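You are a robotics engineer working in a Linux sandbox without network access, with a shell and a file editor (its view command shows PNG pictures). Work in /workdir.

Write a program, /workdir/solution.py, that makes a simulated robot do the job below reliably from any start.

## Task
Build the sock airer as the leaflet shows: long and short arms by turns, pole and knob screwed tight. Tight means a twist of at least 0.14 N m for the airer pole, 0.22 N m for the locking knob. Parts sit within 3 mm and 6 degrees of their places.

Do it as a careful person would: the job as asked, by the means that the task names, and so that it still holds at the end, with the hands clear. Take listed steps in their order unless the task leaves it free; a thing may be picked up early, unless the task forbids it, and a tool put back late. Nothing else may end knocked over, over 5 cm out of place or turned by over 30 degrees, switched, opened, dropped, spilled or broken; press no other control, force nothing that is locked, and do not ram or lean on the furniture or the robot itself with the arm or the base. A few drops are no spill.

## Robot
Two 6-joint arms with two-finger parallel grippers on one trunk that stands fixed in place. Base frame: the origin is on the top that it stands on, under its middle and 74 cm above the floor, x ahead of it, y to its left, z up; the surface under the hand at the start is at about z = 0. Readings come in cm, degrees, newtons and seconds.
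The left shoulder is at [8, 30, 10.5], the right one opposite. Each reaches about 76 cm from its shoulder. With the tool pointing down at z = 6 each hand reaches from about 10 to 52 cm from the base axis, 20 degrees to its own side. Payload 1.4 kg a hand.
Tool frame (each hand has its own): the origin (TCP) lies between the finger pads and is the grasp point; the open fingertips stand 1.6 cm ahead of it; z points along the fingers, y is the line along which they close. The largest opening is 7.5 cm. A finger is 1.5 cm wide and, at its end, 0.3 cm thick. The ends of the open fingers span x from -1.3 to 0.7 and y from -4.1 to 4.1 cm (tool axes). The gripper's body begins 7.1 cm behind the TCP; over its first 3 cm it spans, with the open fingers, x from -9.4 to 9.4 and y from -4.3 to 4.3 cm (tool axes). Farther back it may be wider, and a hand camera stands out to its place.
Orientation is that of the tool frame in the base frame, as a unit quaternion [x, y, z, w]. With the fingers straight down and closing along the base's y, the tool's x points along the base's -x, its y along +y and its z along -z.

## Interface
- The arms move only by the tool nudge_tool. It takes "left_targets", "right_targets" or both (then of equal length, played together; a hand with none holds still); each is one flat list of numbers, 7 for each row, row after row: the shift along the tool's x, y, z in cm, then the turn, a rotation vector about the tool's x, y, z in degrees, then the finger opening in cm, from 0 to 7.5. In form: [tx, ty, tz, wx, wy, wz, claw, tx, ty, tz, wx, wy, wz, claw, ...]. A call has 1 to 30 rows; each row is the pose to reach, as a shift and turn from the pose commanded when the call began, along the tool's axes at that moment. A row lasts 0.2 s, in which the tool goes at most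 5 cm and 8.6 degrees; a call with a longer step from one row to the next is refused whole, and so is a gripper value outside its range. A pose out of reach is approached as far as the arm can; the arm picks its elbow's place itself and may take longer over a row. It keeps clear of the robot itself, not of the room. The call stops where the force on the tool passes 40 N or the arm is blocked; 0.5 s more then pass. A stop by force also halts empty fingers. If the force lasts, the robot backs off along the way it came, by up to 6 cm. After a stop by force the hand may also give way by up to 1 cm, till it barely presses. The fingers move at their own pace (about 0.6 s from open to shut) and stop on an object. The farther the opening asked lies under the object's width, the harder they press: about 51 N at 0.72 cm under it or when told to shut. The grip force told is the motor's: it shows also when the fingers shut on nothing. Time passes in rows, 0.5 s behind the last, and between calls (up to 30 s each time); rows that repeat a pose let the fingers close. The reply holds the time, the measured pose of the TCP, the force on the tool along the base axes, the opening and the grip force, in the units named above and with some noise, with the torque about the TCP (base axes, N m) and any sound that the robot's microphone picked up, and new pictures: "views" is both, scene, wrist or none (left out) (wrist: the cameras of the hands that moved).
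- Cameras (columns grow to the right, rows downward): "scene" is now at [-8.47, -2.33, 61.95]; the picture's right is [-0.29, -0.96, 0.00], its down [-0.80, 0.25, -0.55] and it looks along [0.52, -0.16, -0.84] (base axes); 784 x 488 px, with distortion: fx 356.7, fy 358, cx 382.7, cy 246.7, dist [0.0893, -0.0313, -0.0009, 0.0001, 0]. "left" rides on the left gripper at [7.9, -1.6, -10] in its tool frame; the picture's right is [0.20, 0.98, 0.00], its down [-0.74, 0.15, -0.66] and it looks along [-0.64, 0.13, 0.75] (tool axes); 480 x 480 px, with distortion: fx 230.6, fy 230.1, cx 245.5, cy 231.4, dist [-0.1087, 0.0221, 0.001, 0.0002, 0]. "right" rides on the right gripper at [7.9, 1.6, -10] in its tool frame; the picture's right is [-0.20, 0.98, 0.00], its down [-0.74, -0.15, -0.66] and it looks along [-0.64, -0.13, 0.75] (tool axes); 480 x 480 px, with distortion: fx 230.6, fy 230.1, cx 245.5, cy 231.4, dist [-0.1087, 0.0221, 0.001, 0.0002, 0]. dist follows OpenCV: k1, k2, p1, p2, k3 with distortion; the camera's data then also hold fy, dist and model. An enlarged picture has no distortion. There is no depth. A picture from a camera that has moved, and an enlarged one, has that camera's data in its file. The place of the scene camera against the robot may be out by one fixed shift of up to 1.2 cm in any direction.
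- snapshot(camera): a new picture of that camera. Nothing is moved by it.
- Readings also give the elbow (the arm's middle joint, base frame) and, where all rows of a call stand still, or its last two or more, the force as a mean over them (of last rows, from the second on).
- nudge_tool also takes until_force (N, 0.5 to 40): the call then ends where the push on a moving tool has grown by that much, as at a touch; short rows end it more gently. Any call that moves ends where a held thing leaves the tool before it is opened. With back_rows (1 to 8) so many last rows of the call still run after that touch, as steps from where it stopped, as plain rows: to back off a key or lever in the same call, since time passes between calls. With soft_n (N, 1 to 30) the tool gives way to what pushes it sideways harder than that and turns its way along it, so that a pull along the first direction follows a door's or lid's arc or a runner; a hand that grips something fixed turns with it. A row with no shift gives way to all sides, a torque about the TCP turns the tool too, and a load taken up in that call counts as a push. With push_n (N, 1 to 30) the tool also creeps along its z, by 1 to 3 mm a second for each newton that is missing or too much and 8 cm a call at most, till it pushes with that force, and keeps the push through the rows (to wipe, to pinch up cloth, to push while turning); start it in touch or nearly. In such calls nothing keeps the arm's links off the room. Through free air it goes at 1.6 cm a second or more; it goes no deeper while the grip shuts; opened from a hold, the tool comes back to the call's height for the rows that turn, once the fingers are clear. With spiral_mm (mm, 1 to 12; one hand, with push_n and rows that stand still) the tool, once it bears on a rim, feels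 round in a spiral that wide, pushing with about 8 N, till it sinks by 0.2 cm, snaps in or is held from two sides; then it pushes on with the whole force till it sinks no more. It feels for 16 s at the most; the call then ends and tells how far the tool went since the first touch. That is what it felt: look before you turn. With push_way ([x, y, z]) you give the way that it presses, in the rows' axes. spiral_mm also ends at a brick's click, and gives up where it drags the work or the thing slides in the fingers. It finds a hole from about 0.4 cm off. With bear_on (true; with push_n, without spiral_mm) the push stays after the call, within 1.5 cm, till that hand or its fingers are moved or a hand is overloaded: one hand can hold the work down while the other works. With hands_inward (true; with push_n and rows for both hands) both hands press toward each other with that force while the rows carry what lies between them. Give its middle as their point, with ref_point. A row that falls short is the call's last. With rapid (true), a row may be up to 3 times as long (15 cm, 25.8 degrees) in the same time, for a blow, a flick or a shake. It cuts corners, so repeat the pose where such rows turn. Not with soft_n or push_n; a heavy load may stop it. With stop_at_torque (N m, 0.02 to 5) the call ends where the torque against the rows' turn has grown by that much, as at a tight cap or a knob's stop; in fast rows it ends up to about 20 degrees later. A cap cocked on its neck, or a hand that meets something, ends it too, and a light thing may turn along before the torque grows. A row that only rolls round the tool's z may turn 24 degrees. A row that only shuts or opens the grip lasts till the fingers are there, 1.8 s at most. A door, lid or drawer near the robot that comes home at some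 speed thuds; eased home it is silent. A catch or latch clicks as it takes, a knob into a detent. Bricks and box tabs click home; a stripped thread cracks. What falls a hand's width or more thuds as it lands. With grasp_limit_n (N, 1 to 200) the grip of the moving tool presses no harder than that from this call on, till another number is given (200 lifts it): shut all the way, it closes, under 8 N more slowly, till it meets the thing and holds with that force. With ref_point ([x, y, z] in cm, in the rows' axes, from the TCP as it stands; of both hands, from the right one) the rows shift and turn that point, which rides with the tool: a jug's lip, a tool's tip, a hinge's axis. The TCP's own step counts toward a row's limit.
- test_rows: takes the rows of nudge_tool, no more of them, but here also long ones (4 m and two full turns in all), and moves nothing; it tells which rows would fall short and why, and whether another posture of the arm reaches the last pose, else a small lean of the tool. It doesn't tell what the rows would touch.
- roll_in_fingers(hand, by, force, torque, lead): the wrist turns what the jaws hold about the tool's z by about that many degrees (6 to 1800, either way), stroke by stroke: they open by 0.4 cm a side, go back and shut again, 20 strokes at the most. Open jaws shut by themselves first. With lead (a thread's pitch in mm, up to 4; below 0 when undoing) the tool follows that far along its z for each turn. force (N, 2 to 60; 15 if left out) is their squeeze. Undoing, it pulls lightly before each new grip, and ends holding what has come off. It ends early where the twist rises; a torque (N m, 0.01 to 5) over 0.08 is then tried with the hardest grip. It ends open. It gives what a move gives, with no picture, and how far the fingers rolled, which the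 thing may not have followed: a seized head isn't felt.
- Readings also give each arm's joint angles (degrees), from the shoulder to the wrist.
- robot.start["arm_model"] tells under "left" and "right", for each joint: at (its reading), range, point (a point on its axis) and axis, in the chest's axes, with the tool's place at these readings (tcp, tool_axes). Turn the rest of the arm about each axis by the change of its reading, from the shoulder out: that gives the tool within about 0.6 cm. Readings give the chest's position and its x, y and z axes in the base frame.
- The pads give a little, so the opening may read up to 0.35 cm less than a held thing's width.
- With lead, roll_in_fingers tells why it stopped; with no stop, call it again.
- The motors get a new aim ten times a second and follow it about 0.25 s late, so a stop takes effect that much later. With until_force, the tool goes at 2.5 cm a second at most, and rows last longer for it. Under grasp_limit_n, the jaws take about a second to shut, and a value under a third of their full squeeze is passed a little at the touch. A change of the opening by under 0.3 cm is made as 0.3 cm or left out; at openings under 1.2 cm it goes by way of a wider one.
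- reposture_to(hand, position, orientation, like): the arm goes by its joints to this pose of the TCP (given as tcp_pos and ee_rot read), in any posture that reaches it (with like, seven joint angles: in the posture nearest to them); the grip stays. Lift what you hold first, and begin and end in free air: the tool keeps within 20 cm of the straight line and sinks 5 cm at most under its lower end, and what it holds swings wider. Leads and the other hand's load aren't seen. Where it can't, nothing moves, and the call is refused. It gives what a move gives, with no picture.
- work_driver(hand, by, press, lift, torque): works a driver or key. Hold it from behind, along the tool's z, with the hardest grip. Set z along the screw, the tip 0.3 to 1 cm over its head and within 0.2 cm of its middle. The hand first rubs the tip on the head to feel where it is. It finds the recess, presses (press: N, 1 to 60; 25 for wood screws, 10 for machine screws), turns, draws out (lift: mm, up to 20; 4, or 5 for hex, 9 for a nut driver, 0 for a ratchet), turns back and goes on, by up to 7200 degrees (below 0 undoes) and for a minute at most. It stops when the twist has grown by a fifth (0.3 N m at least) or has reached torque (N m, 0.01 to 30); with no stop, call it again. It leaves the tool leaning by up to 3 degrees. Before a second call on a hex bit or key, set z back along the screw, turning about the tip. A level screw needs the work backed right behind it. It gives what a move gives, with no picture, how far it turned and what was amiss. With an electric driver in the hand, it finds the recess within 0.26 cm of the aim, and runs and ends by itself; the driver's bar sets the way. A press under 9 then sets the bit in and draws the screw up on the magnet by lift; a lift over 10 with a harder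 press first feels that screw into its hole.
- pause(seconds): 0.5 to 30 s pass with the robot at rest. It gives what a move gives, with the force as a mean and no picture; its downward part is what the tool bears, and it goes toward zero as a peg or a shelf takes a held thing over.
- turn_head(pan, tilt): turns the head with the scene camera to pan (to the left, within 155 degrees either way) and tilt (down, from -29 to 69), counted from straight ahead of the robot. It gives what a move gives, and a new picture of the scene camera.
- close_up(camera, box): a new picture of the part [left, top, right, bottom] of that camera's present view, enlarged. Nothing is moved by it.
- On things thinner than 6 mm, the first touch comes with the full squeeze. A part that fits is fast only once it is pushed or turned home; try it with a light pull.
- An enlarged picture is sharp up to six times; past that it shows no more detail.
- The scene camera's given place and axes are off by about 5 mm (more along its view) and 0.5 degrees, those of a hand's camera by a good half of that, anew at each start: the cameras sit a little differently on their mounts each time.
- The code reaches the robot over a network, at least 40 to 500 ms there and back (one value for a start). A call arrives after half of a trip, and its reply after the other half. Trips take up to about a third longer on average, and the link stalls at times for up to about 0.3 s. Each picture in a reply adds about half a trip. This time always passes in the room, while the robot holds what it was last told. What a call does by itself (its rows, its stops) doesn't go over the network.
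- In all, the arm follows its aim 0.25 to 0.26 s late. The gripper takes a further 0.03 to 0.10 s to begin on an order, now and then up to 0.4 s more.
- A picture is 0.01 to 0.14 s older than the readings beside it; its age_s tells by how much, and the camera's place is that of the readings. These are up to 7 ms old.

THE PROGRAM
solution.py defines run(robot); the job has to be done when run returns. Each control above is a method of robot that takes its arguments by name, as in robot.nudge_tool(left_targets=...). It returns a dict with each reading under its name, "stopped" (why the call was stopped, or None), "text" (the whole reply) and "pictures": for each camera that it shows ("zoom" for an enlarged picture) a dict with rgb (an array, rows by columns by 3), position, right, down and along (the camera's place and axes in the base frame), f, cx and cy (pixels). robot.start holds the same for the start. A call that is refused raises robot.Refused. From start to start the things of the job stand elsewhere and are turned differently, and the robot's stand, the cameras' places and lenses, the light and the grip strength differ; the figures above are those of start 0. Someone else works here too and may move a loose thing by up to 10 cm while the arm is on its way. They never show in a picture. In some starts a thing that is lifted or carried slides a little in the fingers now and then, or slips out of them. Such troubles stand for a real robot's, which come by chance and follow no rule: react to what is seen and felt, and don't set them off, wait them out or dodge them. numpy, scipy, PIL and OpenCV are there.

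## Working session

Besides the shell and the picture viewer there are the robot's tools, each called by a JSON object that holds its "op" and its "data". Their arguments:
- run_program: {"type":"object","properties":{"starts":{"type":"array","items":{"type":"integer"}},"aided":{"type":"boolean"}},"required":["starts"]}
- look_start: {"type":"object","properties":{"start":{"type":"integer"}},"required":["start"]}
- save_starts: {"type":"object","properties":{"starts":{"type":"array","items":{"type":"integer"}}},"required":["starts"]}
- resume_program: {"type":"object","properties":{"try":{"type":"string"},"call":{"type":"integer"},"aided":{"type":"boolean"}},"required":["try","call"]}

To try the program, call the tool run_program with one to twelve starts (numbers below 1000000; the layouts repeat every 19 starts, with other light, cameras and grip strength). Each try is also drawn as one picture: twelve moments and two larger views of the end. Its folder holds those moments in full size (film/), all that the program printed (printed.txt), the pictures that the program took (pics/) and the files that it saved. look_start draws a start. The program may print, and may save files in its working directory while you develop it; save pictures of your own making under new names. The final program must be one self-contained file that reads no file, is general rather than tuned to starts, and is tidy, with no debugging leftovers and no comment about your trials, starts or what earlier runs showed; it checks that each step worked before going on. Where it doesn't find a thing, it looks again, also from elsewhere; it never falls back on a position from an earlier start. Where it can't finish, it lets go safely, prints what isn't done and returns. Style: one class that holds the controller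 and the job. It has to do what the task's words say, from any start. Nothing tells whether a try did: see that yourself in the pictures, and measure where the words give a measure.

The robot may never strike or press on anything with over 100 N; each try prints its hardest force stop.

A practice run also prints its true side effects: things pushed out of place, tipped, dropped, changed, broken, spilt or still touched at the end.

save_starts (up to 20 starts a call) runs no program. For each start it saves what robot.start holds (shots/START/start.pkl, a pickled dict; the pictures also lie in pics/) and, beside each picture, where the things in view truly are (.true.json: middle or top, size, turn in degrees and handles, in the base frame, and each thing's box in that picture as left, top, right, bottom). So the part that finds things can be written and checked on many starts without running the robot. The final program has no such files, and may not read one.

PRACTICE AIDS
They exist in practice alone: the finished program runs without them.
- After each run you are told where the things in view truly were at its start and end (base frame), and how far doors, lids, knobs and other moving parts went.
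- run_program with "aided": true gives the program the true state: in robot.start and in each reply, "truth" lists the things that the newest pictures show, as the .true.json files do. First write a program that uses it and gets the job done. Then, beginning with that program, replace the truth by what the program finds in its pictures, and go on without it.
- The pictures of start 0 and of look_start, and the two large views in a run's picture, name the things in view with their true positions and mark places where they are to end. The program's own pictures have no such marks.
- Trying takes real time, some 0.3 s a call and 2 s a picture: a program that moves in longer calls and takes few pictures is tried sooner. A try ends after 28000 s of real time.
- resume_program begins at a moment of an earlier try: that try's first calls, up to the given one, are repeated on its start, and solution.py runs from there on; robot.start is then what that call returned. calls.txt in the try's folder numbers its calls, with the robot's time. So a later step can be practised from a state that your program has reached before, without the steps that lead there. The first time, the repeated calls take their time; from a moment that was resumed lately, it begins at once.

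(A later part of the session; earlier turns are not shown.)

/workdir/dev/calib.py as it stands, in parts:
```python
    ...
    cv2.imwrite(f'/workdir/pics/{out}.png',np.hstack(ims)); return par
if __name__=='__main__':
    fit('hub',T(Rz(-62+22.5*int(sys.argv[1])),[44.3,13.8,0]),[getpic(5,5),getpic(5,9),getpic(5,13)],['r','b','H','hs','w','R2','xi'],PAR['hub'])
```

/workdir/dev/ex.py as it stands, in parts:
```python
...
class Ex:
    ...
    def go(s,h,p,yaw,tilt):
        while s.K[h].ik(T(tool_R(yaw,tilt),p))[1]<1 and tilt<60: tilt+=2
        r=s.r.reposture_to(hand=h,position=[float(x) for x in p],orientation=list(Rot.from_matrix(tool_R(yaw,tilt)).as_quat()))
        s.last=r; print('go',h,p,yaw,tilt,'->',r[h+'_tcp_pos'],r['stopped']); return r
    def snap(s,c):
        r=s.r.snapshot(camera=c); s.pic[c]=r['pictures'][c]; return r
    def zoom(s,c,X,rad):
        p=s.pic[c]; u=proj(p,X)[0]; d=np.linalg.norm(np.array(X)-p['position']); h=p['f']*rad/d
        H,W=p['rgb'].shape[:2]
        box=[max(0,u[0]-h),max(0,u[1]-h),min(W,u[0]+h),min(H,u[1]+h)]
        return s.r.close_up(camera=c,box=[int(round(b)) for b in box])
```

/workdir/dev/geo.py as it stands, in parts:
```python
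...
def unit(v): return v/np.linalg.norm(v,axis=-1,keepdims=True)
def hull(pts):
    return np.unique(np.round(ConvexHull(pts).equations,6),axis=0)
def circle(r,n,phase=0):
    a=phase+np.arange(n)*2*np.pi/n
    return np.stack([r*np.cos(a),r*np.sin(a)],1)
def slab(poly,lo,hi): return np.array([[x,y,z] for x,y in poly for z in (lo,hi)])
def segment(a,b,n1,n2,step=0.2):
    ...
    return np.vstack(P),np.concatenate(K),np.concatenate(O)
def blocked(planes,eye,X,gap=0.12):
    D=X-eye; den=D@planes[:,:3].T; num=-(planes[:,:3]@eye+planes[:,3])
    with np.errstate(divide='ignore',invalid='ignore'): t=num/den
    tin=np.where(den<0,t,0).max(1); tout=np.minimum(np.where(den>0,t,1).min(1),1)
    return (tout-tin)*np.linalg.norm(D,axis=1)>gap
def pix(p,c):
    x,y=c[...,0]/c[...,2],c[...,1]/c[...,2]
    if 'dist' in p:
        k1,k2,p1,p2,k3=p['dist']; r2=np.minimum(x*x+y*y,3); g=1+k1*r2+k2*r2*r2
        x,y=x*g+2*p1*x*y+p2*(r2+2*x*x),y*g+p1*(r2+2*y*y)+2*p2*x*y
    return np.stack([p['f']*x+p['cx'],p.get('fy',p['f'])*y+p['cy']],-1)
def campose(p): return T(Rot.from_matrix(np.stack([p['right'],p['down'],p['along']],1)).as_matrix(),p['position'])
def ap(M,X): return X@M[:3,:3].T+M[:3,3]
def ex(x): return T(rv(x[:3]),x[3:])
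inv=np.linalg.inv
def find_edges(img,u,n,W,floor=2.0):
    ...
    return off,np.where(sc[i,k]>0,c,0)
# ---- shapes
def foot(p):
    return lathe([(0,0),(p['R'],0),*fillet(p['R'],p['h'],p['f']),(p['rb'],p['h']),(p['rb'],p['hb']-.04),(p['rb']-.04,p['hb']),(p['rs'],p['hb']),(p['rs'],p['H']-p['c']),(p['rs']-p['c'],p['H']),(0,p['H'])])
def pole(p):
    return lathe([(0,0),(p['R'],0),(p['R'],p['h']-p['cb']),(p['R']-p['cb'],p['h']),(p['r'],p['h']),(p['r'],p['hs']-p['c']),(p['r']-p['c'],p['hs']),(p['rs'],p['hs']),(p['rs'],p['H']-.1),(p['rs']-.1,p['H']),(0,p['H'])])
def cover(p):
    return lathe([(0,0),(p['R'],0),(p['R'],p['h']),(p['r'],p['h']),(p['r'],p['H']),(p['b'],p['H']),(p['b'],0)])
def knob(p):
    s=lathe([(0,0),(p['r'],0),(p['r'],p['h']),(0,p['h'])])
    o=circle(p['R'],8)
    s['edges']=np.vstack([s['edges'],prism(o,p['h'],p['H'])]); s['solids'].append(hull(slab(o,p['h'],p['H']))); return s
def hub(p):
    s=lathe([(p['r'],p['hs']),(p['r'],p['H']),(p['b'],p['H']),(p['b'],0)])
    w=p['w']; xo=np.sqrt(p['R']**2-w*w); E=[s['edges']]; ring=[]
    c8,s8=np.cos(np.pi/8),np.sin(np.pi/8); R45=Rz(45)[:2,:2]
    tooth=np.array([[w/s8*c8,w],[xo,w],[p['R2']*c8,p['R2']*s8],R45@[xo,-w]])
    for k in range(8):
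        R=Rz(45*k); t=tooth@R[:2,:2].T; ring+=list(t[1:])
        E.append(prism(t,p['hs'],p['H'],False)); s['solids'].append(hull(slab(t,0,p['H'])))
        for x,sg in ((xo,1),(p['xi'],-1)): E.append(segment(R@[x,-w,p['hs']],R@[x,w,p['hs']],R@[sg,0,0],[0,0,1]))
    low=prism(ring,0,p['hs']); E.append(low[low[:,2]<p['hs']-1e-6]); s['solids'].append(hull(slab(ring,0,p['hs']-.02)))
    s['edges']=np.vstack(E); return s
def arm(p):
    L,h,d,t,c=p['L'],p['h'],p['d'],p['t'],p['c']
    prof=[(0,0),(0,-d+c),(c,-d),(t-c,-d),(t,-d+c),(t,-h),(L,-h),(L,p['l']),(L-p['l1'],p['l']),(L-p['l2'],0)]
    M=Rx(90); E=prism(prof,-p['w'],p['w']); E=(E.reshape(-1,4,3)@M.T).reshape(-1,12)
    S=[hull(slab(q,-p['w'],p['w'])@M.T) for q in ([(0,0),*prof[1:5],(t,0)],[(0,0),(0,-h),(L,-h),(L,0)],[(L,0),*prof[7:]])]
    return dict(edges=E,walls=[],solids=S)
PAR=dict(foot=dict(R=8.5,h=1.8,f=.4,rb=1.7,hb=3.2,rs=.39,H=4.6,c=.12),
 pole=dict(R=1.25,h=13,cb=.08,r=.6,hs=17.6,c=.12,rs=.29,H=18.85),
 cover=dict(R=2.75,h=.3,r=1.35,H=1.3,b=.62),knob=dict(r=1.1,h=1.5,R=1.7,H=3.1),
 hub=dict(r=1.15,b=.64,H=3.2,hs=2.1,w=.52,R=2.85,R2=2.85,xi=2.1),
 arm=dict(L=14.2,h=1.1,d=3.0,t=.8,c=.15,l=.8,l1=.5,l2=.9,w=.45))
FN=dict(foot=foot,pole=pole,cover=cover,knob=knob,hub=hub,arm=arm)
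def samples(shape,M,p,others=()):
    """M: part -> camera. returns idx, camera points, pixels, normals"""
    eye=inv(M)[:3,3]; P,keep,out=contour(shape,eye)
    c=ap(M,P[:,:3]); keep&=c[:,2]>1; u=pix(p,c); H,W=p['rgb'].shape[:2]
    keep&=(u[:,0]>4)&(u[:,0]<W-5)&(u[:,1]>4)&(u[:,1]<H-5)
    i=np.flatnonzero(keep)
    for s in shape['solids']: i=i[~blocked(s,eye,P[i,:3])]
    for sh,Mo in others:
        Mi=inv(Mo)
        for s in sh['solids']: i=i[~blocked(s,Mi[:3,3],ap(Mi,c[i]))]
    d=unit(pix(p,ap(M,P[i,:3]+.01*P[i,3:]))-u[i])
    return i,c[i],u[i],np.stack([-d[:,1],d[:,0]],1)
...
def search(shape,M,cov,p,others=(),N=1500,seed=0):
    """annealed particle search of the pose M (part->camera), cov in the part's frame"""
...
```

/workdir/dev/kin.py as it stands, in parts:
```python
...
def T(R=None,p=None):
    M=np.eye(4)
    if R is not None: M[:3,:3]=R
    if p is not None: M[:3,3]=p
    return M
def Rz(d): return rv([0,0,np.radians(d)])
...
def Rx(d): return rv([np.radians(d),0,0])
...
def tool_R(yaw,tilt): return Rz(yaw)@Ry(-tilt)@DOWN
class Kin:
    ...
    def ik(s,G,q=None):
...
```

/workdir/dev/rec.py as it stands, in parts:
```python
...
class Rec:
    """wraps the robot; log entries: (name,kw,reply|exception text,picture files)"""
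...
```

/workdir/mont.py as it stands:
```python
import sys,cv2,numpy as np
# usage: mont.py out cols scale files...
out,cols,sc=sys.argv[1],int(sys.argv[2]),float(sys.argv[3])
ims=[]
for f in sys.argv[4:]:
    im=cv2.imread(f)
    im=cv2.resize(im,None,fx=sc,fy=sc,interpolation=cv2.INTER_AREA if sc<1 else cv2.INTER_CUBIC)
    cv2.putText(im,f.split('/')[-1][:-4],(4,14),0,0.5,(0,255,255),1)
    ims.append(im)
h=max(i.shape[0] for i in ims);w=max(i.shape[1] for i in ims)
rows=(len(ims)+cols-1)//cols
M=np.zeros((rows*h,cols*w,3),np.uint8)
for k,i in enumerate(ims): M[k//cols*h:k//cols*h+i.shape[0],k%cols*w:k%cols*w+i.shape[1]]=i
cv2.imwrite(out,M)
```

View /workdir/pics/a.png

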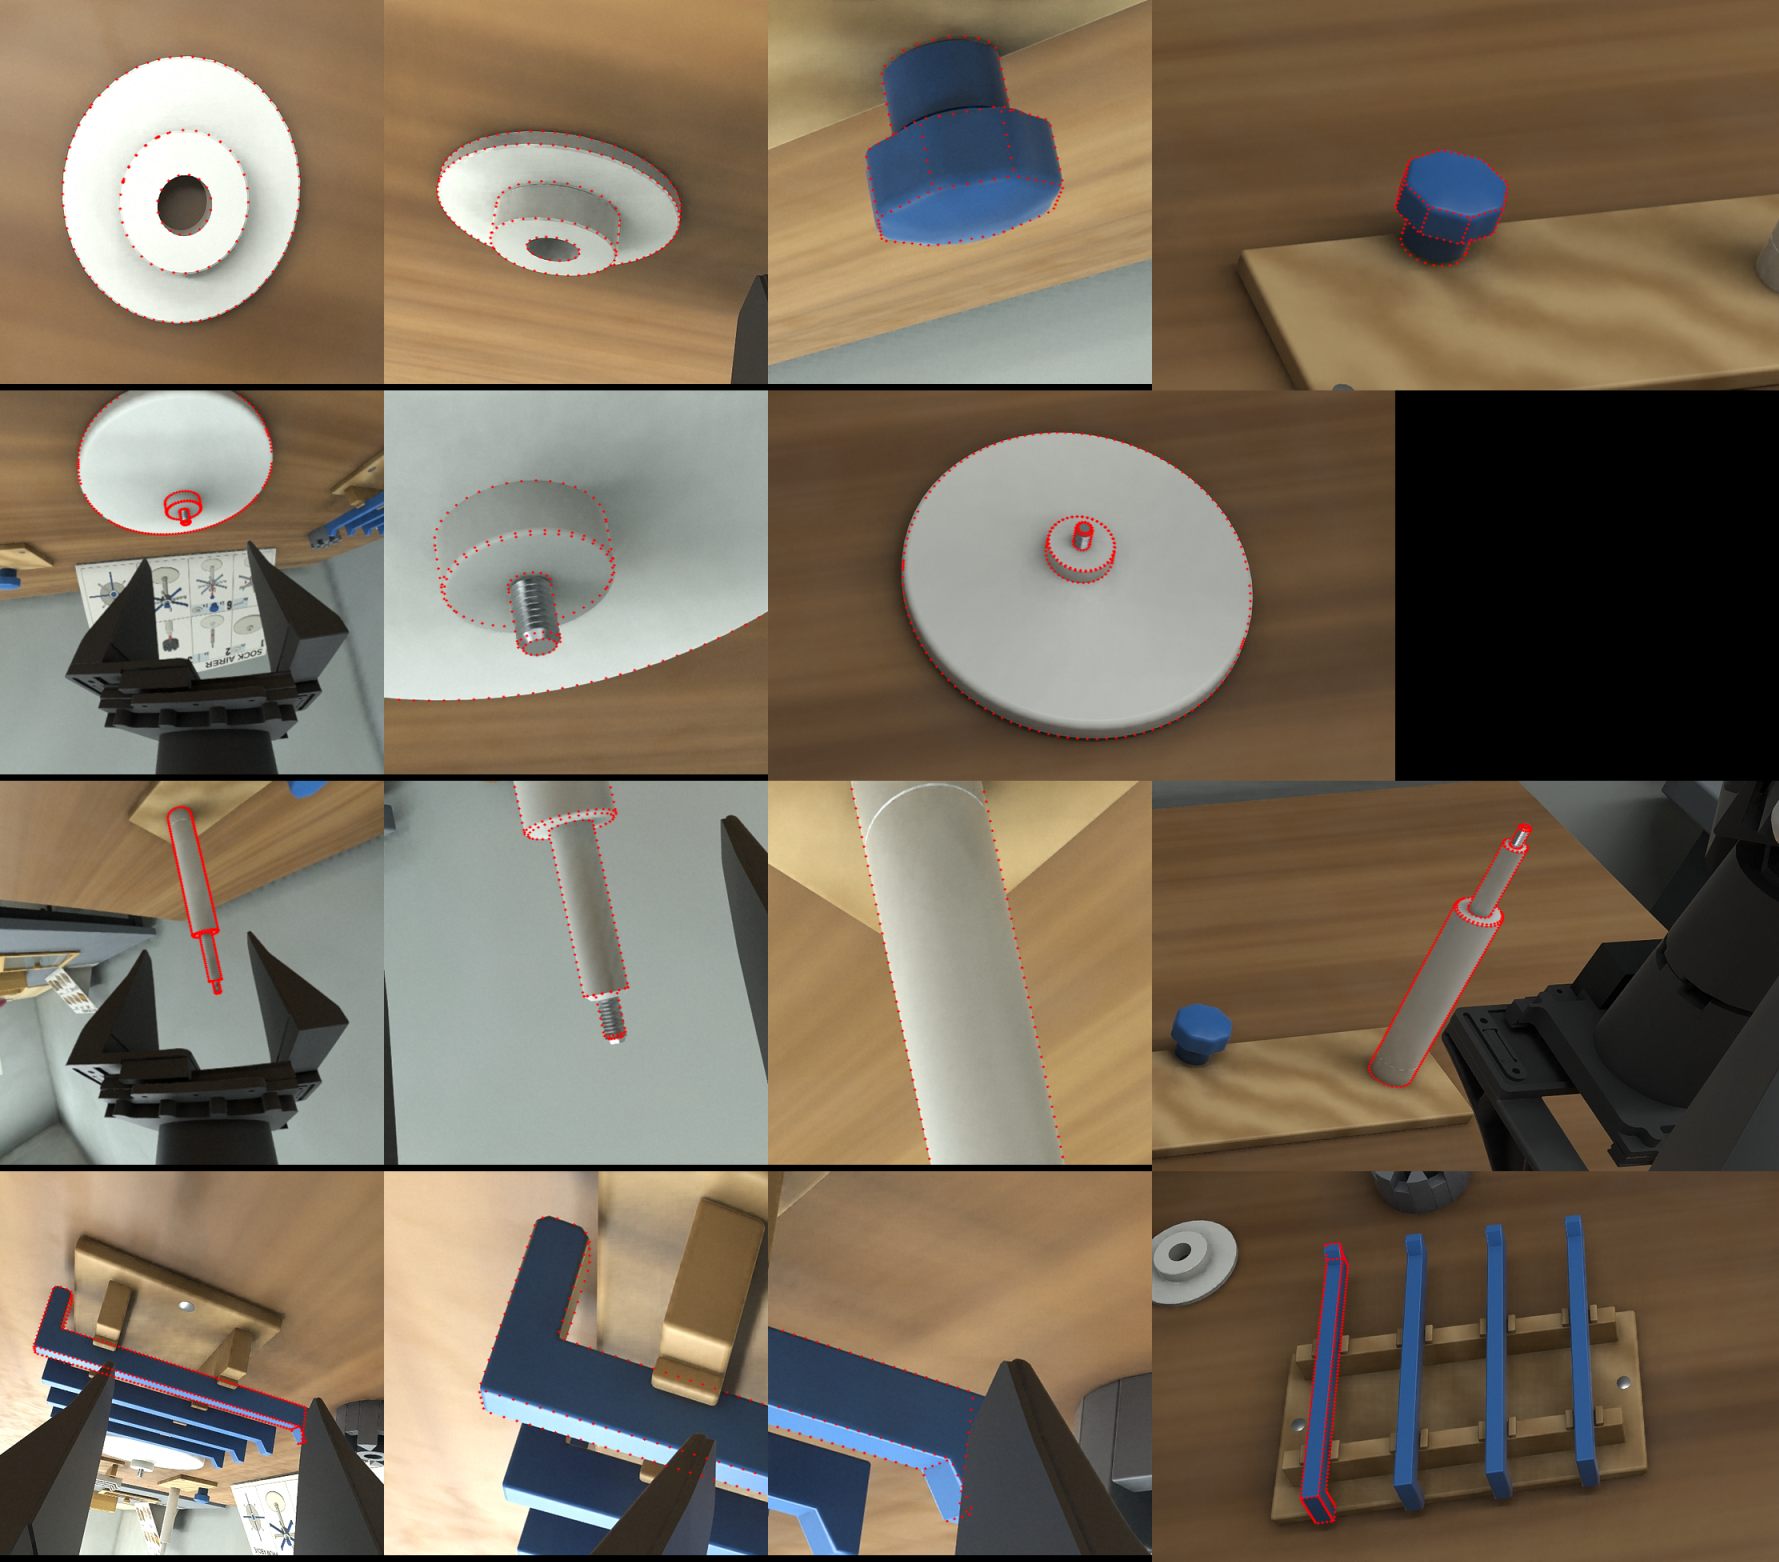

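```bash
cd /workdir; cat > solution.py <<'E'
import sys; sys.path.insert(0,'/workdir/dev')
from rec import Rec
from ex import *
def run(robot):
    robot=Rec(robot); e=Ex(robot)
    def view(h,X,yaw,tilt,off,rad):
        e.go(h,np.array(X)+off,yaw,tilt); robot.pause(seconds=0.5); e.snap(h); e.zoom(h,X,rad)
    knob=[50.9,-43.9,2.6]
    e.go('right',[35,-45,18],0,30)
    view('right',knob,-15,45,[-3,1,3],3)
    view('right',knob,-15,5,[1,0,5],3)
    e.go('right',[40,-38,12],-15,30)
    view('right',[33,-18,3],24,45,[-6,-3,5],3.5)
    e.zoom('right',[33,-18,2],11)
    view('right',[27.6,-40.4,3],-80,25,[0,2,6],7)
    e.zoom('right',[23,-40.4,3],2.5); e.zoom('right',[32,-40.4,4],2.5)
    view('right',[27.6,-40.4,3],-20,20,[0,0,7],7)
    e.go('right',[30,-30,20],0,30)
    view('left',[35,17.6,4],-70,25,[0,3,6],3)
    e.zoom('left',[23.5,17.6,3],2.5)
    view('left',[29.4,17.6,3],0,20,[-2,0,6],8)
    e.go('left',[35,25,20],-10,50)
    for o in (7.5,3.7,1.0,0):
        robot.nudge_tool(left_targets=[0,0,0,0,0,0,o]*4,right_targets=[0,0,0,0,0,0,o]*4,views='wrist')
        e.zoom('left',np.array(e.last['left_tcp_pos']),1) if 0 else None
        robot.close_up(camera='left',box=[150,150,330,330]); robot.close_up(camera='right',box=[150,150,330,330])
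    robot.nudge_tool(left_targets=[0,0,0,0,0,0,7.5]*4,right_targets=[0,0,0,0,0,0,7.5]*4)
    rng=np.random.default_rng(0)
    for k in range(36):
        while True:
            p=np.array([rng.uniform(25,42),rng.uniform(-45,12),rng.uniform(10,23)]); az=np.degrees(np.arctan2(p[1]+30,p[0]-6))
            yaw=az+rng.uniform(-55,55); tilt=rng.uniform(5,35)
            if e.K['right'].ik(T(tool_R(yaw,tilt),p))[1]>2: break
        if k==0: e.go('left',[25,40,18],20,20)
        try: e.go('right',p.round(1),round(yaw),round(tilt))
        except robot.Refused as x: print(x); continue
        robot.pause(seconds=.5); e.snap('right')
E
```

```text
(no output)
```

{"op": "run_program", "data": {"starts": [2]}}

```text
start 2: the program ran to its end; ended at 156 s after 158 calls; force stops 0; side effects: none; picture: runs/006_start2/film.png
truly, at the start (base frame, cm): airer hub middle [44.3, 13.8, 1.6], turned -62.0 degrees; long airer arm middle [29.4, 17.6, 3.0], turned 0.0 degrees; long airer arm middle [29.4, 13.2, 3.0], turned 0.0 degrees; long airer arm middle [29.4, 8.8, 3.0], turned 0.0 degrees; long airer arm middle [29.4, 4.4, 3.0], turned 0.0 degrees; short airer arm middle [27.6, -40.4, 3.0], turned 0.0 degrees; short airer arm middle [27.6, -44.8, 3.0], turned 0.0 degrees; short airer arm middle [27.6, -49.2, 3.0], turned 0.0 degrees; short airer arm middle [27.6, -53.6, 3.0], turned 0.0 degrees; hub cover middle [39.7, 27.4, 0.7], turned -124.0 degrees; airer pole middle [47.5, -55.5, 10.4], turned -90.0 degrees; locking knob middle [50.9, -43.9, 2.6], turned 172.0 degrees; airer foot middle [33.0, -18.0, 2.3], turned -90.0 degrees
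truly, at the end (base frame, cm): airer hub middle [44.3, 13.8, 1.6], turned -62.0 degrees; long airer arm middle [29.4, 17.6, 3.0], turned 0.0 degrees; long airer arm middle [29.4, 13.2, 3.0], turned 0.0 degrees; long airer arm middle [29.4, 8.8, 3.0], turned 0.0 degrees; long airer arm middle [29.4, 4.4, 3.0], turned 0.0 degrees; short airer arm middle [27.6, -40.4, 3.0], turned 0.0 degrees; short airer arm middle [27.6, -53.6, 3.0], turned 0.0 degrees; hub cover middle [39.7, 27.4, 0.7], turned -124.0 degrees; airer pole middle [47.5, -55.5, 10.4], turned -90.0 degrees; locking knob middle [50.9, -43.9, 2.6], turned 172.0 degrees; airer foot middle [33.0, -18.0, 2.3], turned -90.0 degrees; leaflet middle [62.3, -13.0, 13.3], turned -89.0 degrees
o left [27.4 17.6  9. ] 0 20 -> [27.34, 17.62, 8.97] None
go left [35, 25, 20] -10 50 -> [34.97, 25.06, 19.86] None
go left [25, 40, 18] 20 20 -> [24.99, 40.1, 17.97] None
go right [ 35.8 -29.6  10.5] -52 29 -> [35.7, -29.54, 10.6] None
go right [ 40.5 -10.4  19.5] 34 33 -> [40.47, -10.41, 19.53] None
go right [ 38.9 -44.8  21.1] -76 27 -> [39.06, -44.76, 21.1] None
go right [28.   4.2 17. ] 35 18 -> [28.07, 4.16, 17.06] None
go right [ 25.5 -37.9  18.7] -6 23 -> [25.68, -38.08, 18.8] None
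go right [ 36.7 -22.8  11.8] 38 21 -> [36.57, -22.91, 11.81] None
go right [ 34.7 -26.7  17.7] -11 17 -> [34.78, -26.66, 17.57] None
go right [ 40.1 -32.1  18.1] -49 30 -> [39.88, -32.05, 18.06] None
go right [ 31.9 -33.7  11.2] 1 14 -> [31.9, -33.72, 11.18] None
go right [ 37.9 -16.6  16.9] 54 17 -> [38.0, -16.64, 16.89] None
go right [37.5 -4.5 22.1] -3 27 -> [37.5, -4.43, 22.16] None
go right [40.8 10.2 10.2] 89 34 -> [40.71, 9.97, 10.29] None
go right [ 41.3 -36.5  22.6] 32 30 -> [41.44, -36.67, 22.5] None
go right [ 33.2 -31.8  20.4] 43 13 -> [33.39, -31.7, 20.37] None
go right [ 34.2 -19.8  22.1] -31 27 -> [34.07, -19.8, 22.01] None
go right [ 35.4 -43.4  19.3] -78 28 -> [35.29, -43.38, 19.37] None
go right [29.1  5.6 12.9] 16 14 -> [29.23, 5.62, 12.99] None
go right [ 35.  -13.4  20.5] 36 14 -> [35.21, -13.31, 20.41] None
go right [ 34.4 -11.1  21. ] -5 17 -> [34.46, -11.0, 21.01] None
go right [ 40.5 -42.5  20.7] -29 30 -> [40.41, -42.55, 20.63] None
go right [ 25.2 -24.2  11. ] 34 13 -> [25.44, -24.09, 11.07] None
go right [ 31.5 -20.5  16.4] 73 28 -> [31.5, -20.59, 16.41] None
go right [ 30.3 -29.6  21.2] 43 20 -> [30.4, -29.55, 21.14] None
go right [30.9 11.7 14.1] 24 31 -> [30.88, 11.53, 14.16] None
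go right [38.8 -6.9 22.5] 82 27 -> [38.91, -6.85, 22.33] None
go right [ 39.6 -30.9  11.8] 17 26 -> [39.64, -30.93, 11.78] None
go right [ 27.8 -22.5  21.8] 26 22 -> [27.98, -22.35, 21.73] None
go right [ 28.3 -15.   16.8] -11 34 -> [28.25, -14.96, 16.86] None
go right [ 34.7 -44.6  20. ] 26 23 -> [34.7, -44.7, 20.01] None
go right [ 30.4 -34.3  18.7] -44 22 -> [30.32, -34.2, 18.72] None
go right [35.2  9.9 10.9] 54 27 -> [35.24, 9.88, 10.93] None
go right [ 28.  -22.9  10.8] 43 8 -> [28.27, -22.89, 10.83] None
go right [31.7  4.8 16.1] 99 28 -> [31.74, 4.72, 16.16] None
go right [ 40.6 -37.7  11. ] -60 31 -> [40.56, -37.66, 10.89] None
go right [ 35.8 -16.7  12.1] 43 15 -> [35.93, -16.69, 12.07] None
go right [ 37.1 -18.8  16.6] 52 8 -> [37.09, -18.7, 16.6] None
```

```bash
cd /workdir/runs/006_start2/img; ls | tr '\n' ' ' | cut -c1-700; python3 /workdir/mont.py /workdir/pics/a.png 4 0.85 0005_zoom.png 0009_zoom.png 0014_zoom.png 0015_zoom.png 0019_zoom.png 0021_zoom.png 0025_zoom.png 0030_zoom.png 0035_zoom.png 0040_right.png 0043_right.png 0045_zoom.png
```

```text
0000_left.png 0000_right.png 0000_scene.png 0004_right.png 0005_zoom.png 0008_right.png 0009_zoom.png 0013_right.png 0014_zoom.png 0015_zoom.png 0018_right.png 0019_zoom.png 0020_zoom.png 0021_zoom.png 0024_right.png 0025_zoom.png 0029_left.png 0030_zoom.png 0031_zoom.png 0034_left.png 0035_zoom.png 0037_left.png 0037_right.png 0038_zoom.png 0039_zoom.png 0040_left.png 0040_right.png 0041_zoom.png 0042_zoom.png 0043_left.png 0043_right.png 0044_zoom.png 0045_zoom.png 0046_left.png 0046_right.png 0047_zoom.png 0048_zoom.png 0053_right.png 0056_right.png 0059_right.png 0062_right.png 0065_right.png 0068_right.png 0071_right.png 0074_right.png 0077_right.png 0080_right.png 0083_right.png 0086_r
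```

View /workdir/pics/a.png

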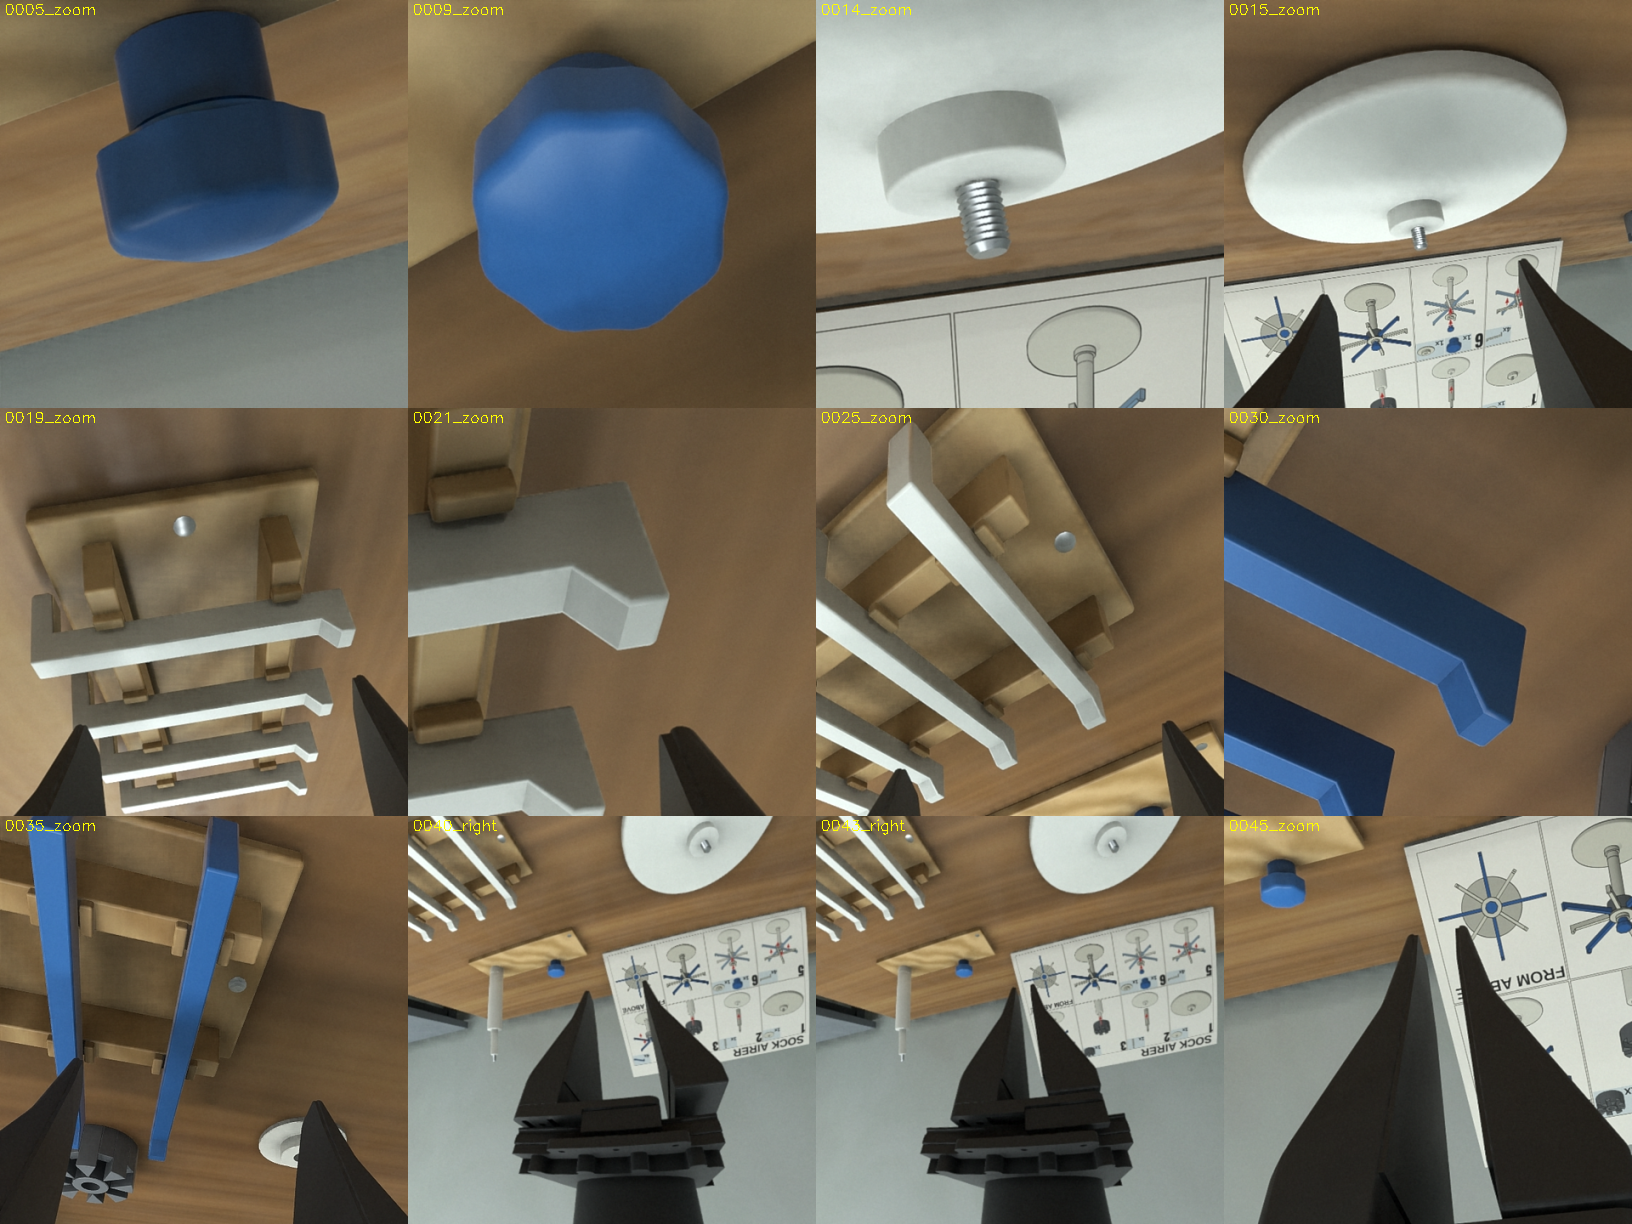

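```bash
cd /workdir/dev; python3 - <<'E'
s=open('geo.py').read()
a=s.index('def slab('); b=s.index('def blocked(')
s=s[:a]+'''def loft(outline,profile,step=0.16):
    """outline scaled along a profile of (scale, z): edge samples [point, tangent, normal, normal], hull planes"""
    V=np.array([[[s*x,s*y,z] for x,y in outline] for s,z in profile]); nxt=np.roll(V,-1,1)
    side=unit(np.cross(nxt[:-1]-V[:-1],V[1:]-V[:-1])); up=np.zeros_like(V[:1])+[0,0,1]
    faces=np.concatenate([-up,side,up])
    E=np.vstack([np.dstack([V,nxt,faces[:-1],faces[1:]]).reshape(-1,12),np.dstack([V[:-1],V[1:],side,np.roll(side,1,1)]).reshape(-1,12)])
    L=np.linalg.norm(E[:,3:6]-E[:,:3],axis=1); n=np.maximum(1,(L/step+.37).astype(int))
    t=np.concatenate([(np.arange(k)+.5)/k for k in n])[:,None]; E=np.repeat(E,n,0); d=E[:,3:6]-E[:,:3]
    return np.hstack([E[:,:3]+t*d,unit(d),E[:,6:]]),hull(V[:,::1+len(outline)//24].reshape(-1,3))
def turned(*pieces):
    parts=[loft(circle(1,64),p) for p in pieces]
    return dict(edges=np.vstack([e for e,_ in parts]),solids=[s for _,s in parts])
def rounded(r,z,f):
    return [(r-f+f*np.cos(t),z-f+f*np.sin(t)) for t in np.radians([0,25,50,75])]
def bore(r,z):
    E=loft(circle(1,48),[(r,z-.1),(r,z)])[0]; E=E[E[:,2]>z-1e-6]; E[:,6:9]*=-1; return E
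def contour(shape,eye):
    E=shape['edges']; v=eye-E[:,:3]
    f1=(v*E[:,6:9]).sum(1)>0; f2=(v*E[:,9:12]).sum(1)>0
    sharp=(E[:,6:9]*E[:,9:12]).sum(1)<0.75
    return E[:,:6],(f1!=f2)|(sharp&f1),f1!=f2
'''+s[b:]
a=s.index('# ---- shapes'); b=s.index('def samples(')
s=s[:a]+'''# ---- shapes
def foot(p):
    return turned([(p['R']-p['f0'],0),(p['R'],p['f0']),*rounded(p['R'],p['h'],p['f']),(p['rb'],p['hc'])],
      [(p['rb'],p['hc']),(p['rb'],p['hb']-p['cb']),(p['rb']-p['cb']/3,p['hb'])],[(p['rs'],p['hb']),(p['rs'],p['H']-p['c']),(p['rs']-p['c'],p['H'])])
def pole(p):
    return turned([(p['R'],0),*rounded(p['R'],p['h'],p['cb'])],[(p['r'],p['h']),(p['r'],p['hs']-p['c']),(p['r']-p['c'],p['hs'])],[(p['rs'],p['hs']),(p['rs'],p['H']-.1),(p['rs']-.1,p['H'])])
def cover(p):
    s=turned([(p['R'],0),(p['R'],p['h'])],[(p['r'],p['h']),(p['r'],p['H'])]); s['edges']=np.vstack([s['edges'],bore(p['b'],p['H'])]); return s
def knob(p):
    s=turned([(p['r'],0),(p['r'],p['h'])]); c=circle(1,48)
    o=c*(1-p['a']*(1-np.cos(8*np.arctan2(c[:,1:],c[:,:1])))/2)
    e,so=loft(o,[(p['R'],p['h']),*rounded(p['R'],p['he'],p['f']),(.8,p['H']-p['d']),(.1,p['H'])])
    return dict(edges=np.vstack([s['edges'],e]),solids=s['solids']+[so])
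def hub(p):
    s=turned([(p['r'],p['hs']),(p['r'],p['H'])]); E=[s['edges'][s['edges'][:,2]>p['hs']+1e-6],bore(p['b'],p['H'])]
    w=p['w']; xo=np.sqrt(p['R']**2-w*w); ring=[]
    c8,s8=np.cos(np.pi/8),np.sin(np.pi/8); R45=Rz(45)[:2,:2]
    tooth=np.array([[w/s8*c8,w],[xo,w],[p['R2']*c8,p['R2']*s8],R45@[xo,-w]]); sill=np.array([[p['xi'],-w],[xo,-w],[xo,w],[p['xi'],w]])
    for k in range(8):
        R=Rz(45*k)[:2,:2]; t=tooth@R.T; ring+=list(t[1:])
        e,so=loft(t,[(1,p['hs']),(1,p['H'])]); E.append(e[e[:,2]>p['hs']+1e-6]); s['solids'].append(so)
        e,so=loft(sill@R.T,[(1,p['hs']-.1),(1,p['hs'])]); E.append(e[e[:,2]>p['hs']-1e-6])
    e,so=loft(ring,[(1,0),(1,p['hs'])]); E.append(e[e[:,2]<p['hs']-1e-6]); s['solids'].append(so)
    s['edges']=np.vstack(E); return s
def arm(p,key='L'):
    L,h,d,t,c=p[key],p['h'],p['d'],p['t'],p['c']
    prof=[(0,0),(0,-d+c),(c,-d),(t-c,-d),(t,-d+c),(t,-h),(L,-h),(L,p['l']),(L-p['l1'],p['l']),(L-p['l2'],0)]
    M=Rx(90); wide=[(1,-p['w']),(1,p['w'])]; E=(loft(prof,wide)[0].reshape(-1,4,3)@M.T).reshape(-1,12)
    S=[loft(q,wide)[1] for q in ([*prof[:5],(t,0)],[(0,0),(0,-h),(L,-h),(L,0)],[(L,0),*prof[7:]])]
    return dict(edges=E,solids=[np.c_[q[:,:3]@M.T,q[:,3]] for q in S])
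PAR=dict(foot=dict(R=8.5,f0=.1,h=1.6,f=.4,hc=2.2,rb=1.6,hb=3.3,cb=.1,rs=.39,H=4.6,c=.12),
 pole=dict(R=1.25,h=13,cb=.12,r=.6,hs=17.6,c=.12,rs=.29,H=18.85),
 cover=dict(R=2.9,h=.3,r=1.5,H=1.3,b=.63),knob=dict(r=1.1,h=1.6,R=1.7,H=3.1,a=.07,he=2.95,f=.2,d=.04),
 hub=dict(r=1.22,b=.635,H=3.2,hs=2.15,w=.5,R=2.9,R2=2.9,xi=2.1),
 arm=dict(L=14.2,S=10.8,h=1.2,d=3.1,t=.8,c=.15,l=.7,l1=.5,l2=1.0,w=.44))
FN=dict(foot=foot,pole=pole,cover=cover,knob=knob,hub=hub,long=arm,short=lambda p:arm(p,'S'))
PK=lambda n:'arm' if n in('long','short') else n
'''+s[b:]
s=s.replace("""    i=np.flatnonzero(keep)
""","""    i=np.flatnonzero(keep)
    i=i[np.unique(np.round(u[i]/3)@[1,4096],return_index=True)[1]]
""")
open('geo.py','w').write(s)
E
cat > calib2.py <<'E'
import sys,pickle,copy,json
from geo import *
from calib import getpic
def world2():
    O={'hub':('hub',T(Rz(-62),[44.3,13.8,0])),'cover':('cover',T(None,[39.7,27.4,0])),'foot':('foot',T(None,[33,-18,0])),'pole':('pole',T(None,[47.5,-55.5,1])),'knob':('knob',T(Rz(172),[50.9,-43.9,1]))}
    for k in range(4):
        O[f'L{k}']=('long',T(None,[22.3,17.6-4.4*k,4.2])); O[f'S{k}']=('short',T(None,[22.2,-40.4-4.4*k,4.2]))
    return O
def draw(p,C,O,SH,names):
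    im=p['rgb'][:,:,::-1].copy()
    for nm in names:
        oth=[(SH[O[o][0]],inv(C)@O[o][1]) for o in names if o!=nm]
        for a in samples(SH[O[nm][0]],inv(C)@O[nm][1],p,oth)[2]: cv2.circle(im,(int(a[0]*16),int(a[1]*16)),12,(0,0,255),-1,cv2.LINE_AA,4)
    return im
def bundle(O,groups,par,free,Ws,osig=(.004,.04),init=None):
    """groups: list of [(pic,names),...]; first pic/name is used for the search"""
    O=dict(O); O0=dict(O); par=copy.deepcopy(par); mk=lambda par:{n:f(par[PK(n)]) for n,f in FN.items()}
    SH=mk(par); C=[]
    for k,g in enumerate(groups):
        if init is not None and init[k] is not None: C.append(init[k]); continue
        p,names=g[0]; o=O[names[0]]; sc=p['position'][2]>50
        M,s=search(SH[o[0]],inv(campose(p))@o[1],np.diag([(.01 if sc else .05)**2]*3+[.8**2]*3),p,N=3000); C.append(o[1]@inv(M))
    ON=list(O); nf=len(free); nx=nf+6*len(ON)+6*len(groups)
    for W in Ws:
        SH=mk(par); dP={}
        for j,(a,b) in enumerate(free):
            for n in FN:
                if PK(n)!=a: continue
                for h in(1e-4,-1e-4):
                    q=dict(par[a]); q[b]+=h; e=FN[n](q)['edges']
                    if e.shape==SH[n]['edges'].shape: dP[j,n]=(e[:,:3]-SH[n]['edges'][:,:3])/h; break
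        JJ=[];rr=[]
        for gi,g in enumerate(groups):
            for p,names in g:
                img=p['rgb'].astype(np.float32)
                for nm in names:
                    kind,To=O[nm]; M=inv(C[gi])@To
                    i,c,u,n=samples(SH[kind],M,p,[(SH[O[o][0]],inv(C[gi])@O[o][1]) for o in names if o!=nm])
                    if len(i)<3: continue
                    off,st=find_edges(img,u,n,W); k=st>0; i,c,u,n,off=i[k],c[k],u[k],n[k],off[k]
                    G=np.stack([((pix(p,c+1e-3*e)-u)*n).sum(1)/1e-3 for e in np.eye(3)],1); Go=G@M[:3,:3]; P=SH[kind]['edges'][i,:3]
                    J=np.zeros((len(i),nx))
                    for j in range(nf):
                        if (j,kind) in dP: J[:,j]=(Go*dP[j,kind][i]).sum(1)
                    a=nf+6*ON.index(nm); J[:,a:a+6]=np.c_[np.cross(P,Go),Go]
                    a=nf+6*len(ON)+6*gi; J[:,a:a+6]=-np.c_[np.cross(c,G),G]
                    JJ.append(J); rr.append(off)
        J=np.vstack(JJ); r=np.concatenate(rr)
        lam=np.r_[np.ones(nf)*400,np.tile([osig[0]**-2]*3+[osig[1]**-2]*3,len(ON))*30,np.tile([300]*3+[1]*3,len(groups))]
        x0=np.zeros(nx)
        for a,nm in enumerate(ON):
            D=inv(O0[nm][1])@O[nm][1]; x0[nf+6*a:][:6]=np.r_[Rot.from_matrix(D[:3,:3]).as_rotvec(),D[:3,3]]
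        x=np.zeros(nx)
        for k in range(6):
            w=1/(1+((r-J@x)/(W/5))**2); H=J.T@(w[:,None]*J)+np.diag(lam); x=np.linalg.solve(H,J.T@(w*r)-lam*x0)
        for (a,b),v in zip(free,x): par[a][b]+=v
        for a,nm in enumerate(ON): O[nm]=(O[nm][0],O[nm][1]@ex(x[nf+6*a:][:6]))
        for a in range(len(C)): C[a]=C[a]@ex(x[nf+6*len(ON)+6*a:][:6])
    print('median residual',np.median(np.abs(r-J@x)).round(3))
    return par,O,C,mk(par)
if __name__=='__main__':
    g=getpic; Ls=['L0','L1','L2','L3']; Ss=['S0','S1','S2','S3']
    groups=[[(g(2,8),['foot']),(g(2,6),['hub']),(g(2,7),['cover']),(g(2,9),Ls),(g(2,10),Ss[:3]),(g(2,11),['pole']),(g(2,12),['knob'])],
     [(g(5,5),['hub'])],[(g(5,9),['hub'])],[(g(5,13),['hub'])],[(g(5,17),['cover'])],[(g(5,21),['cover'])],
     [(g(5,25),['L0']),(g(5,26),['L0'])],[(g(5,32,'right'),['foot']),(g(5,33),['foot'])],[(g(5,38,'right'),['pole']),(g(5,39),['pole']),(g(5,40),['pole'])],
     [(g(5,44),['knob'])],[(g(6,5),['knob'])],[(g(6,9),['knob'])],[(g(6,15),['foot']),(g(6,14),['foot'])],[(g(6,19),Ss),(g(6,20),Ss),(g(6,21),Ss)],[(g(6,25),Ss)],
     [(g(6,29,'left'),Ls),(g(6,30),Ls),(g(6,31),Ls)],[(g(6,34,'left'),Ls),(g(6,35),Ls)]]
    O=world2()
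    init=[None]*len(groups); init[0]=campose(groups[0][0][0])
    _,_,C,_=bundle(O,groups[:1],PAR,[],[40,30,20,12,8,5],osig=(1e-4,1e-3),init=init); init[0]=C[0]
    _,_,C,_=bundle(O,groups,PAR,[],[20,16,12,12],osig=(1e-4,1e-3),init=init)
    free=[(a,b) for a in PAR for b in PAR[a]]
    par,O,C,SH=bundle(O,groups,PAR,free,[12,12,10,8,8,8,6,6,6,4,4,4,3,3],init=C)
    for a in par: print(a,{k:round(float(v),3) for k,v in par[a].items()})
    for n in O: print(n,O[n][1][:3,3].round(2),np.degrees(Rot.from_matrix(O[n][1][:3,:3]).as_rotvec()).round(1),end='; ')
    for gr,c in zip(groups,C):
        p=campose(gr[0][0]); print('\n',gr[0][1],np.degrees(Rot.from_matrix(c[:3,:3]@p[:3,:3].T).as_rotvec()).round(2),(c[:3,3]-p[:3,3]).round(2),end='')
    pickle.dump(par,open('par.pkl','wb'))
    ims=[draw(groups[a][b][0],C[a],O,SH,groups[a][b][1])[:480,:480] for a,b in [(2,0),(5,0),(8,1),(10,0),(11,0),(12,0),(12,1),(13,0),(13,1),(15,1),(15,2),(6,1)]]
    cv2.imwrite('/workdir/pics/a.png',np.vstack([np.hstack(ims[k:k+4]) for k in(0,4,8)]))
E
time python3 calib2.py
```

```text
median residual 0.647
median residual 0.648
median residual 0.206
foot {'R': 8.498, 'f0': 0.283, 'h': 1.325, 'f': 0.297, 'hc': 2.361, 'rb': 1.592, 'hb': 3.314, 'cb': 0.027, 'rs': 0.392, 'H': 4.554, 'c': 0.126}
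pole {'R': 1.256, 'h': 13.009, 'cb': 0.108, 'r': 0.601, 'hs': 17.524, 'c': 0.007, 'rs': 0.278, 'H': 18.839}
cover {'R': 2.883, 'h': 0.303, 'r': 1.489, 'H': 1.209, 'b': 0.632}
knob {'r': 1.088, 'h': 1.565, 'R': 1.762, 'H': 3.097, 'a': 0.065, 'he': 2.817, 'f': 0.273, 'd': 0.043}
hub {'r': 1.217, 'b': 0.632, 'H': 3.134, 'hs': 2.139, 'w': 0.499, 'R': 2.886, 'R2': 2.884, 'xi': 2.087}
arm {'L': 14.169, 'S': 10.736, 'h': 1.163, 'd': 3.059, 't': 0.773, 'c': 0.136, 'l': 0.68, 'l1': 0.46, 'l2': 0.975, 'w': 0.423}
hub [44.3  13.82  0.  ] [ -0.  -0. -62.]; cover [3.972e+01 2.740e+01 1.000e-02] [-0.  0. -0.]; foot [ 33. -18.   0.] [-0. -0.  0.]; pole [ 47.49 -55.51   1.  ] [-0.  0. -0.]; knob [ 50.89 -43.91   0.99] [ -0.  -0. 172.]; L0 [22.29 17.59  4.19] [-0.  0. -0.]; S0 [ 22.21 -40.39   4.2 ] [0. 0. 0.]; L1 [22.3  13.2   4.19] [ 0.   0.  -0.1]; S1 [ 22.21 -44.8    4.2 ] [ 0. -0. -0.]; L2 [22.29  8.8   4.2 ] [ 0.  0. -0.]; S2 [ 22.21 -49.2    4.2 ] [ 0. -0. -0.]; L3 [22.29  4.4   4.2 ] [ 0.  0. -0.]; S3 [ 22.2  -53.6    4.21] [-0. -0. -0.]; 
 ['foot'] [-0.05  0.27 -0.41] [0.5  0.8  0.69]
 ['hub'] [0.58 2.58 1.2 ] [0.03 0.35 0.21]
 ['hub'] [0.48 2.77 1.17] [0.26 0.46 0.18]
 ['hub'] [0.72 2.1  1.33] [0.43 0.51 0.19]
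 ['cover'] [-0.07  2.04  1.48] [0.56 0.14 0.42]
 ['cover'] [-0.87  2.91  0.53] [0.13 0.31 0.05]
 ['L0'] [-0.73  3.18  0.9 ] [ 0.17  0.24 -0.07]
 ['foot'] [ 3.15 -1.12  1.04] [-0.31  0.04 -0.02]
 ['pole'] [ 1.39 -3.95 -0.07] [-0.36 -0.58  0.14]
 ['knob'] [ 2.01 -2.87 -3.45] [0.3  0.48 0.19]
 ['knob'] [ 2.17 -2.72 -4.55] [0.47 0.67 0.27]
 ['knob'] [ 1.6  -3.11 -2.45] [ 0.16 -0.23 -0.85]
 ['foot'] [ 3.14 -1.17 -0.  ] [-0.34  0.28  0.14]
 ['S0', 'S1', 'S2', 'S3'] [ 1.34 -4.51 -1.93] [ 0.08 -0.41  0.36]
 ['S0', 'S1', 'S2', 'S3'] [ 1.05 -3.74 -1.8 ] [-0.21 -0.23 -0.34]
 ['L0', 'L1', 'L2', 'L3'] [-0.17  2.93  1.45] [0.04 0.39 0.04]
 ['L0', 'L1', 'L2', 'L3'] [0.72 2.55 1.16] [0.33 0.48 0.22]
real	0m19.204s
user	0m22.787s
sys	0m0.888s
```

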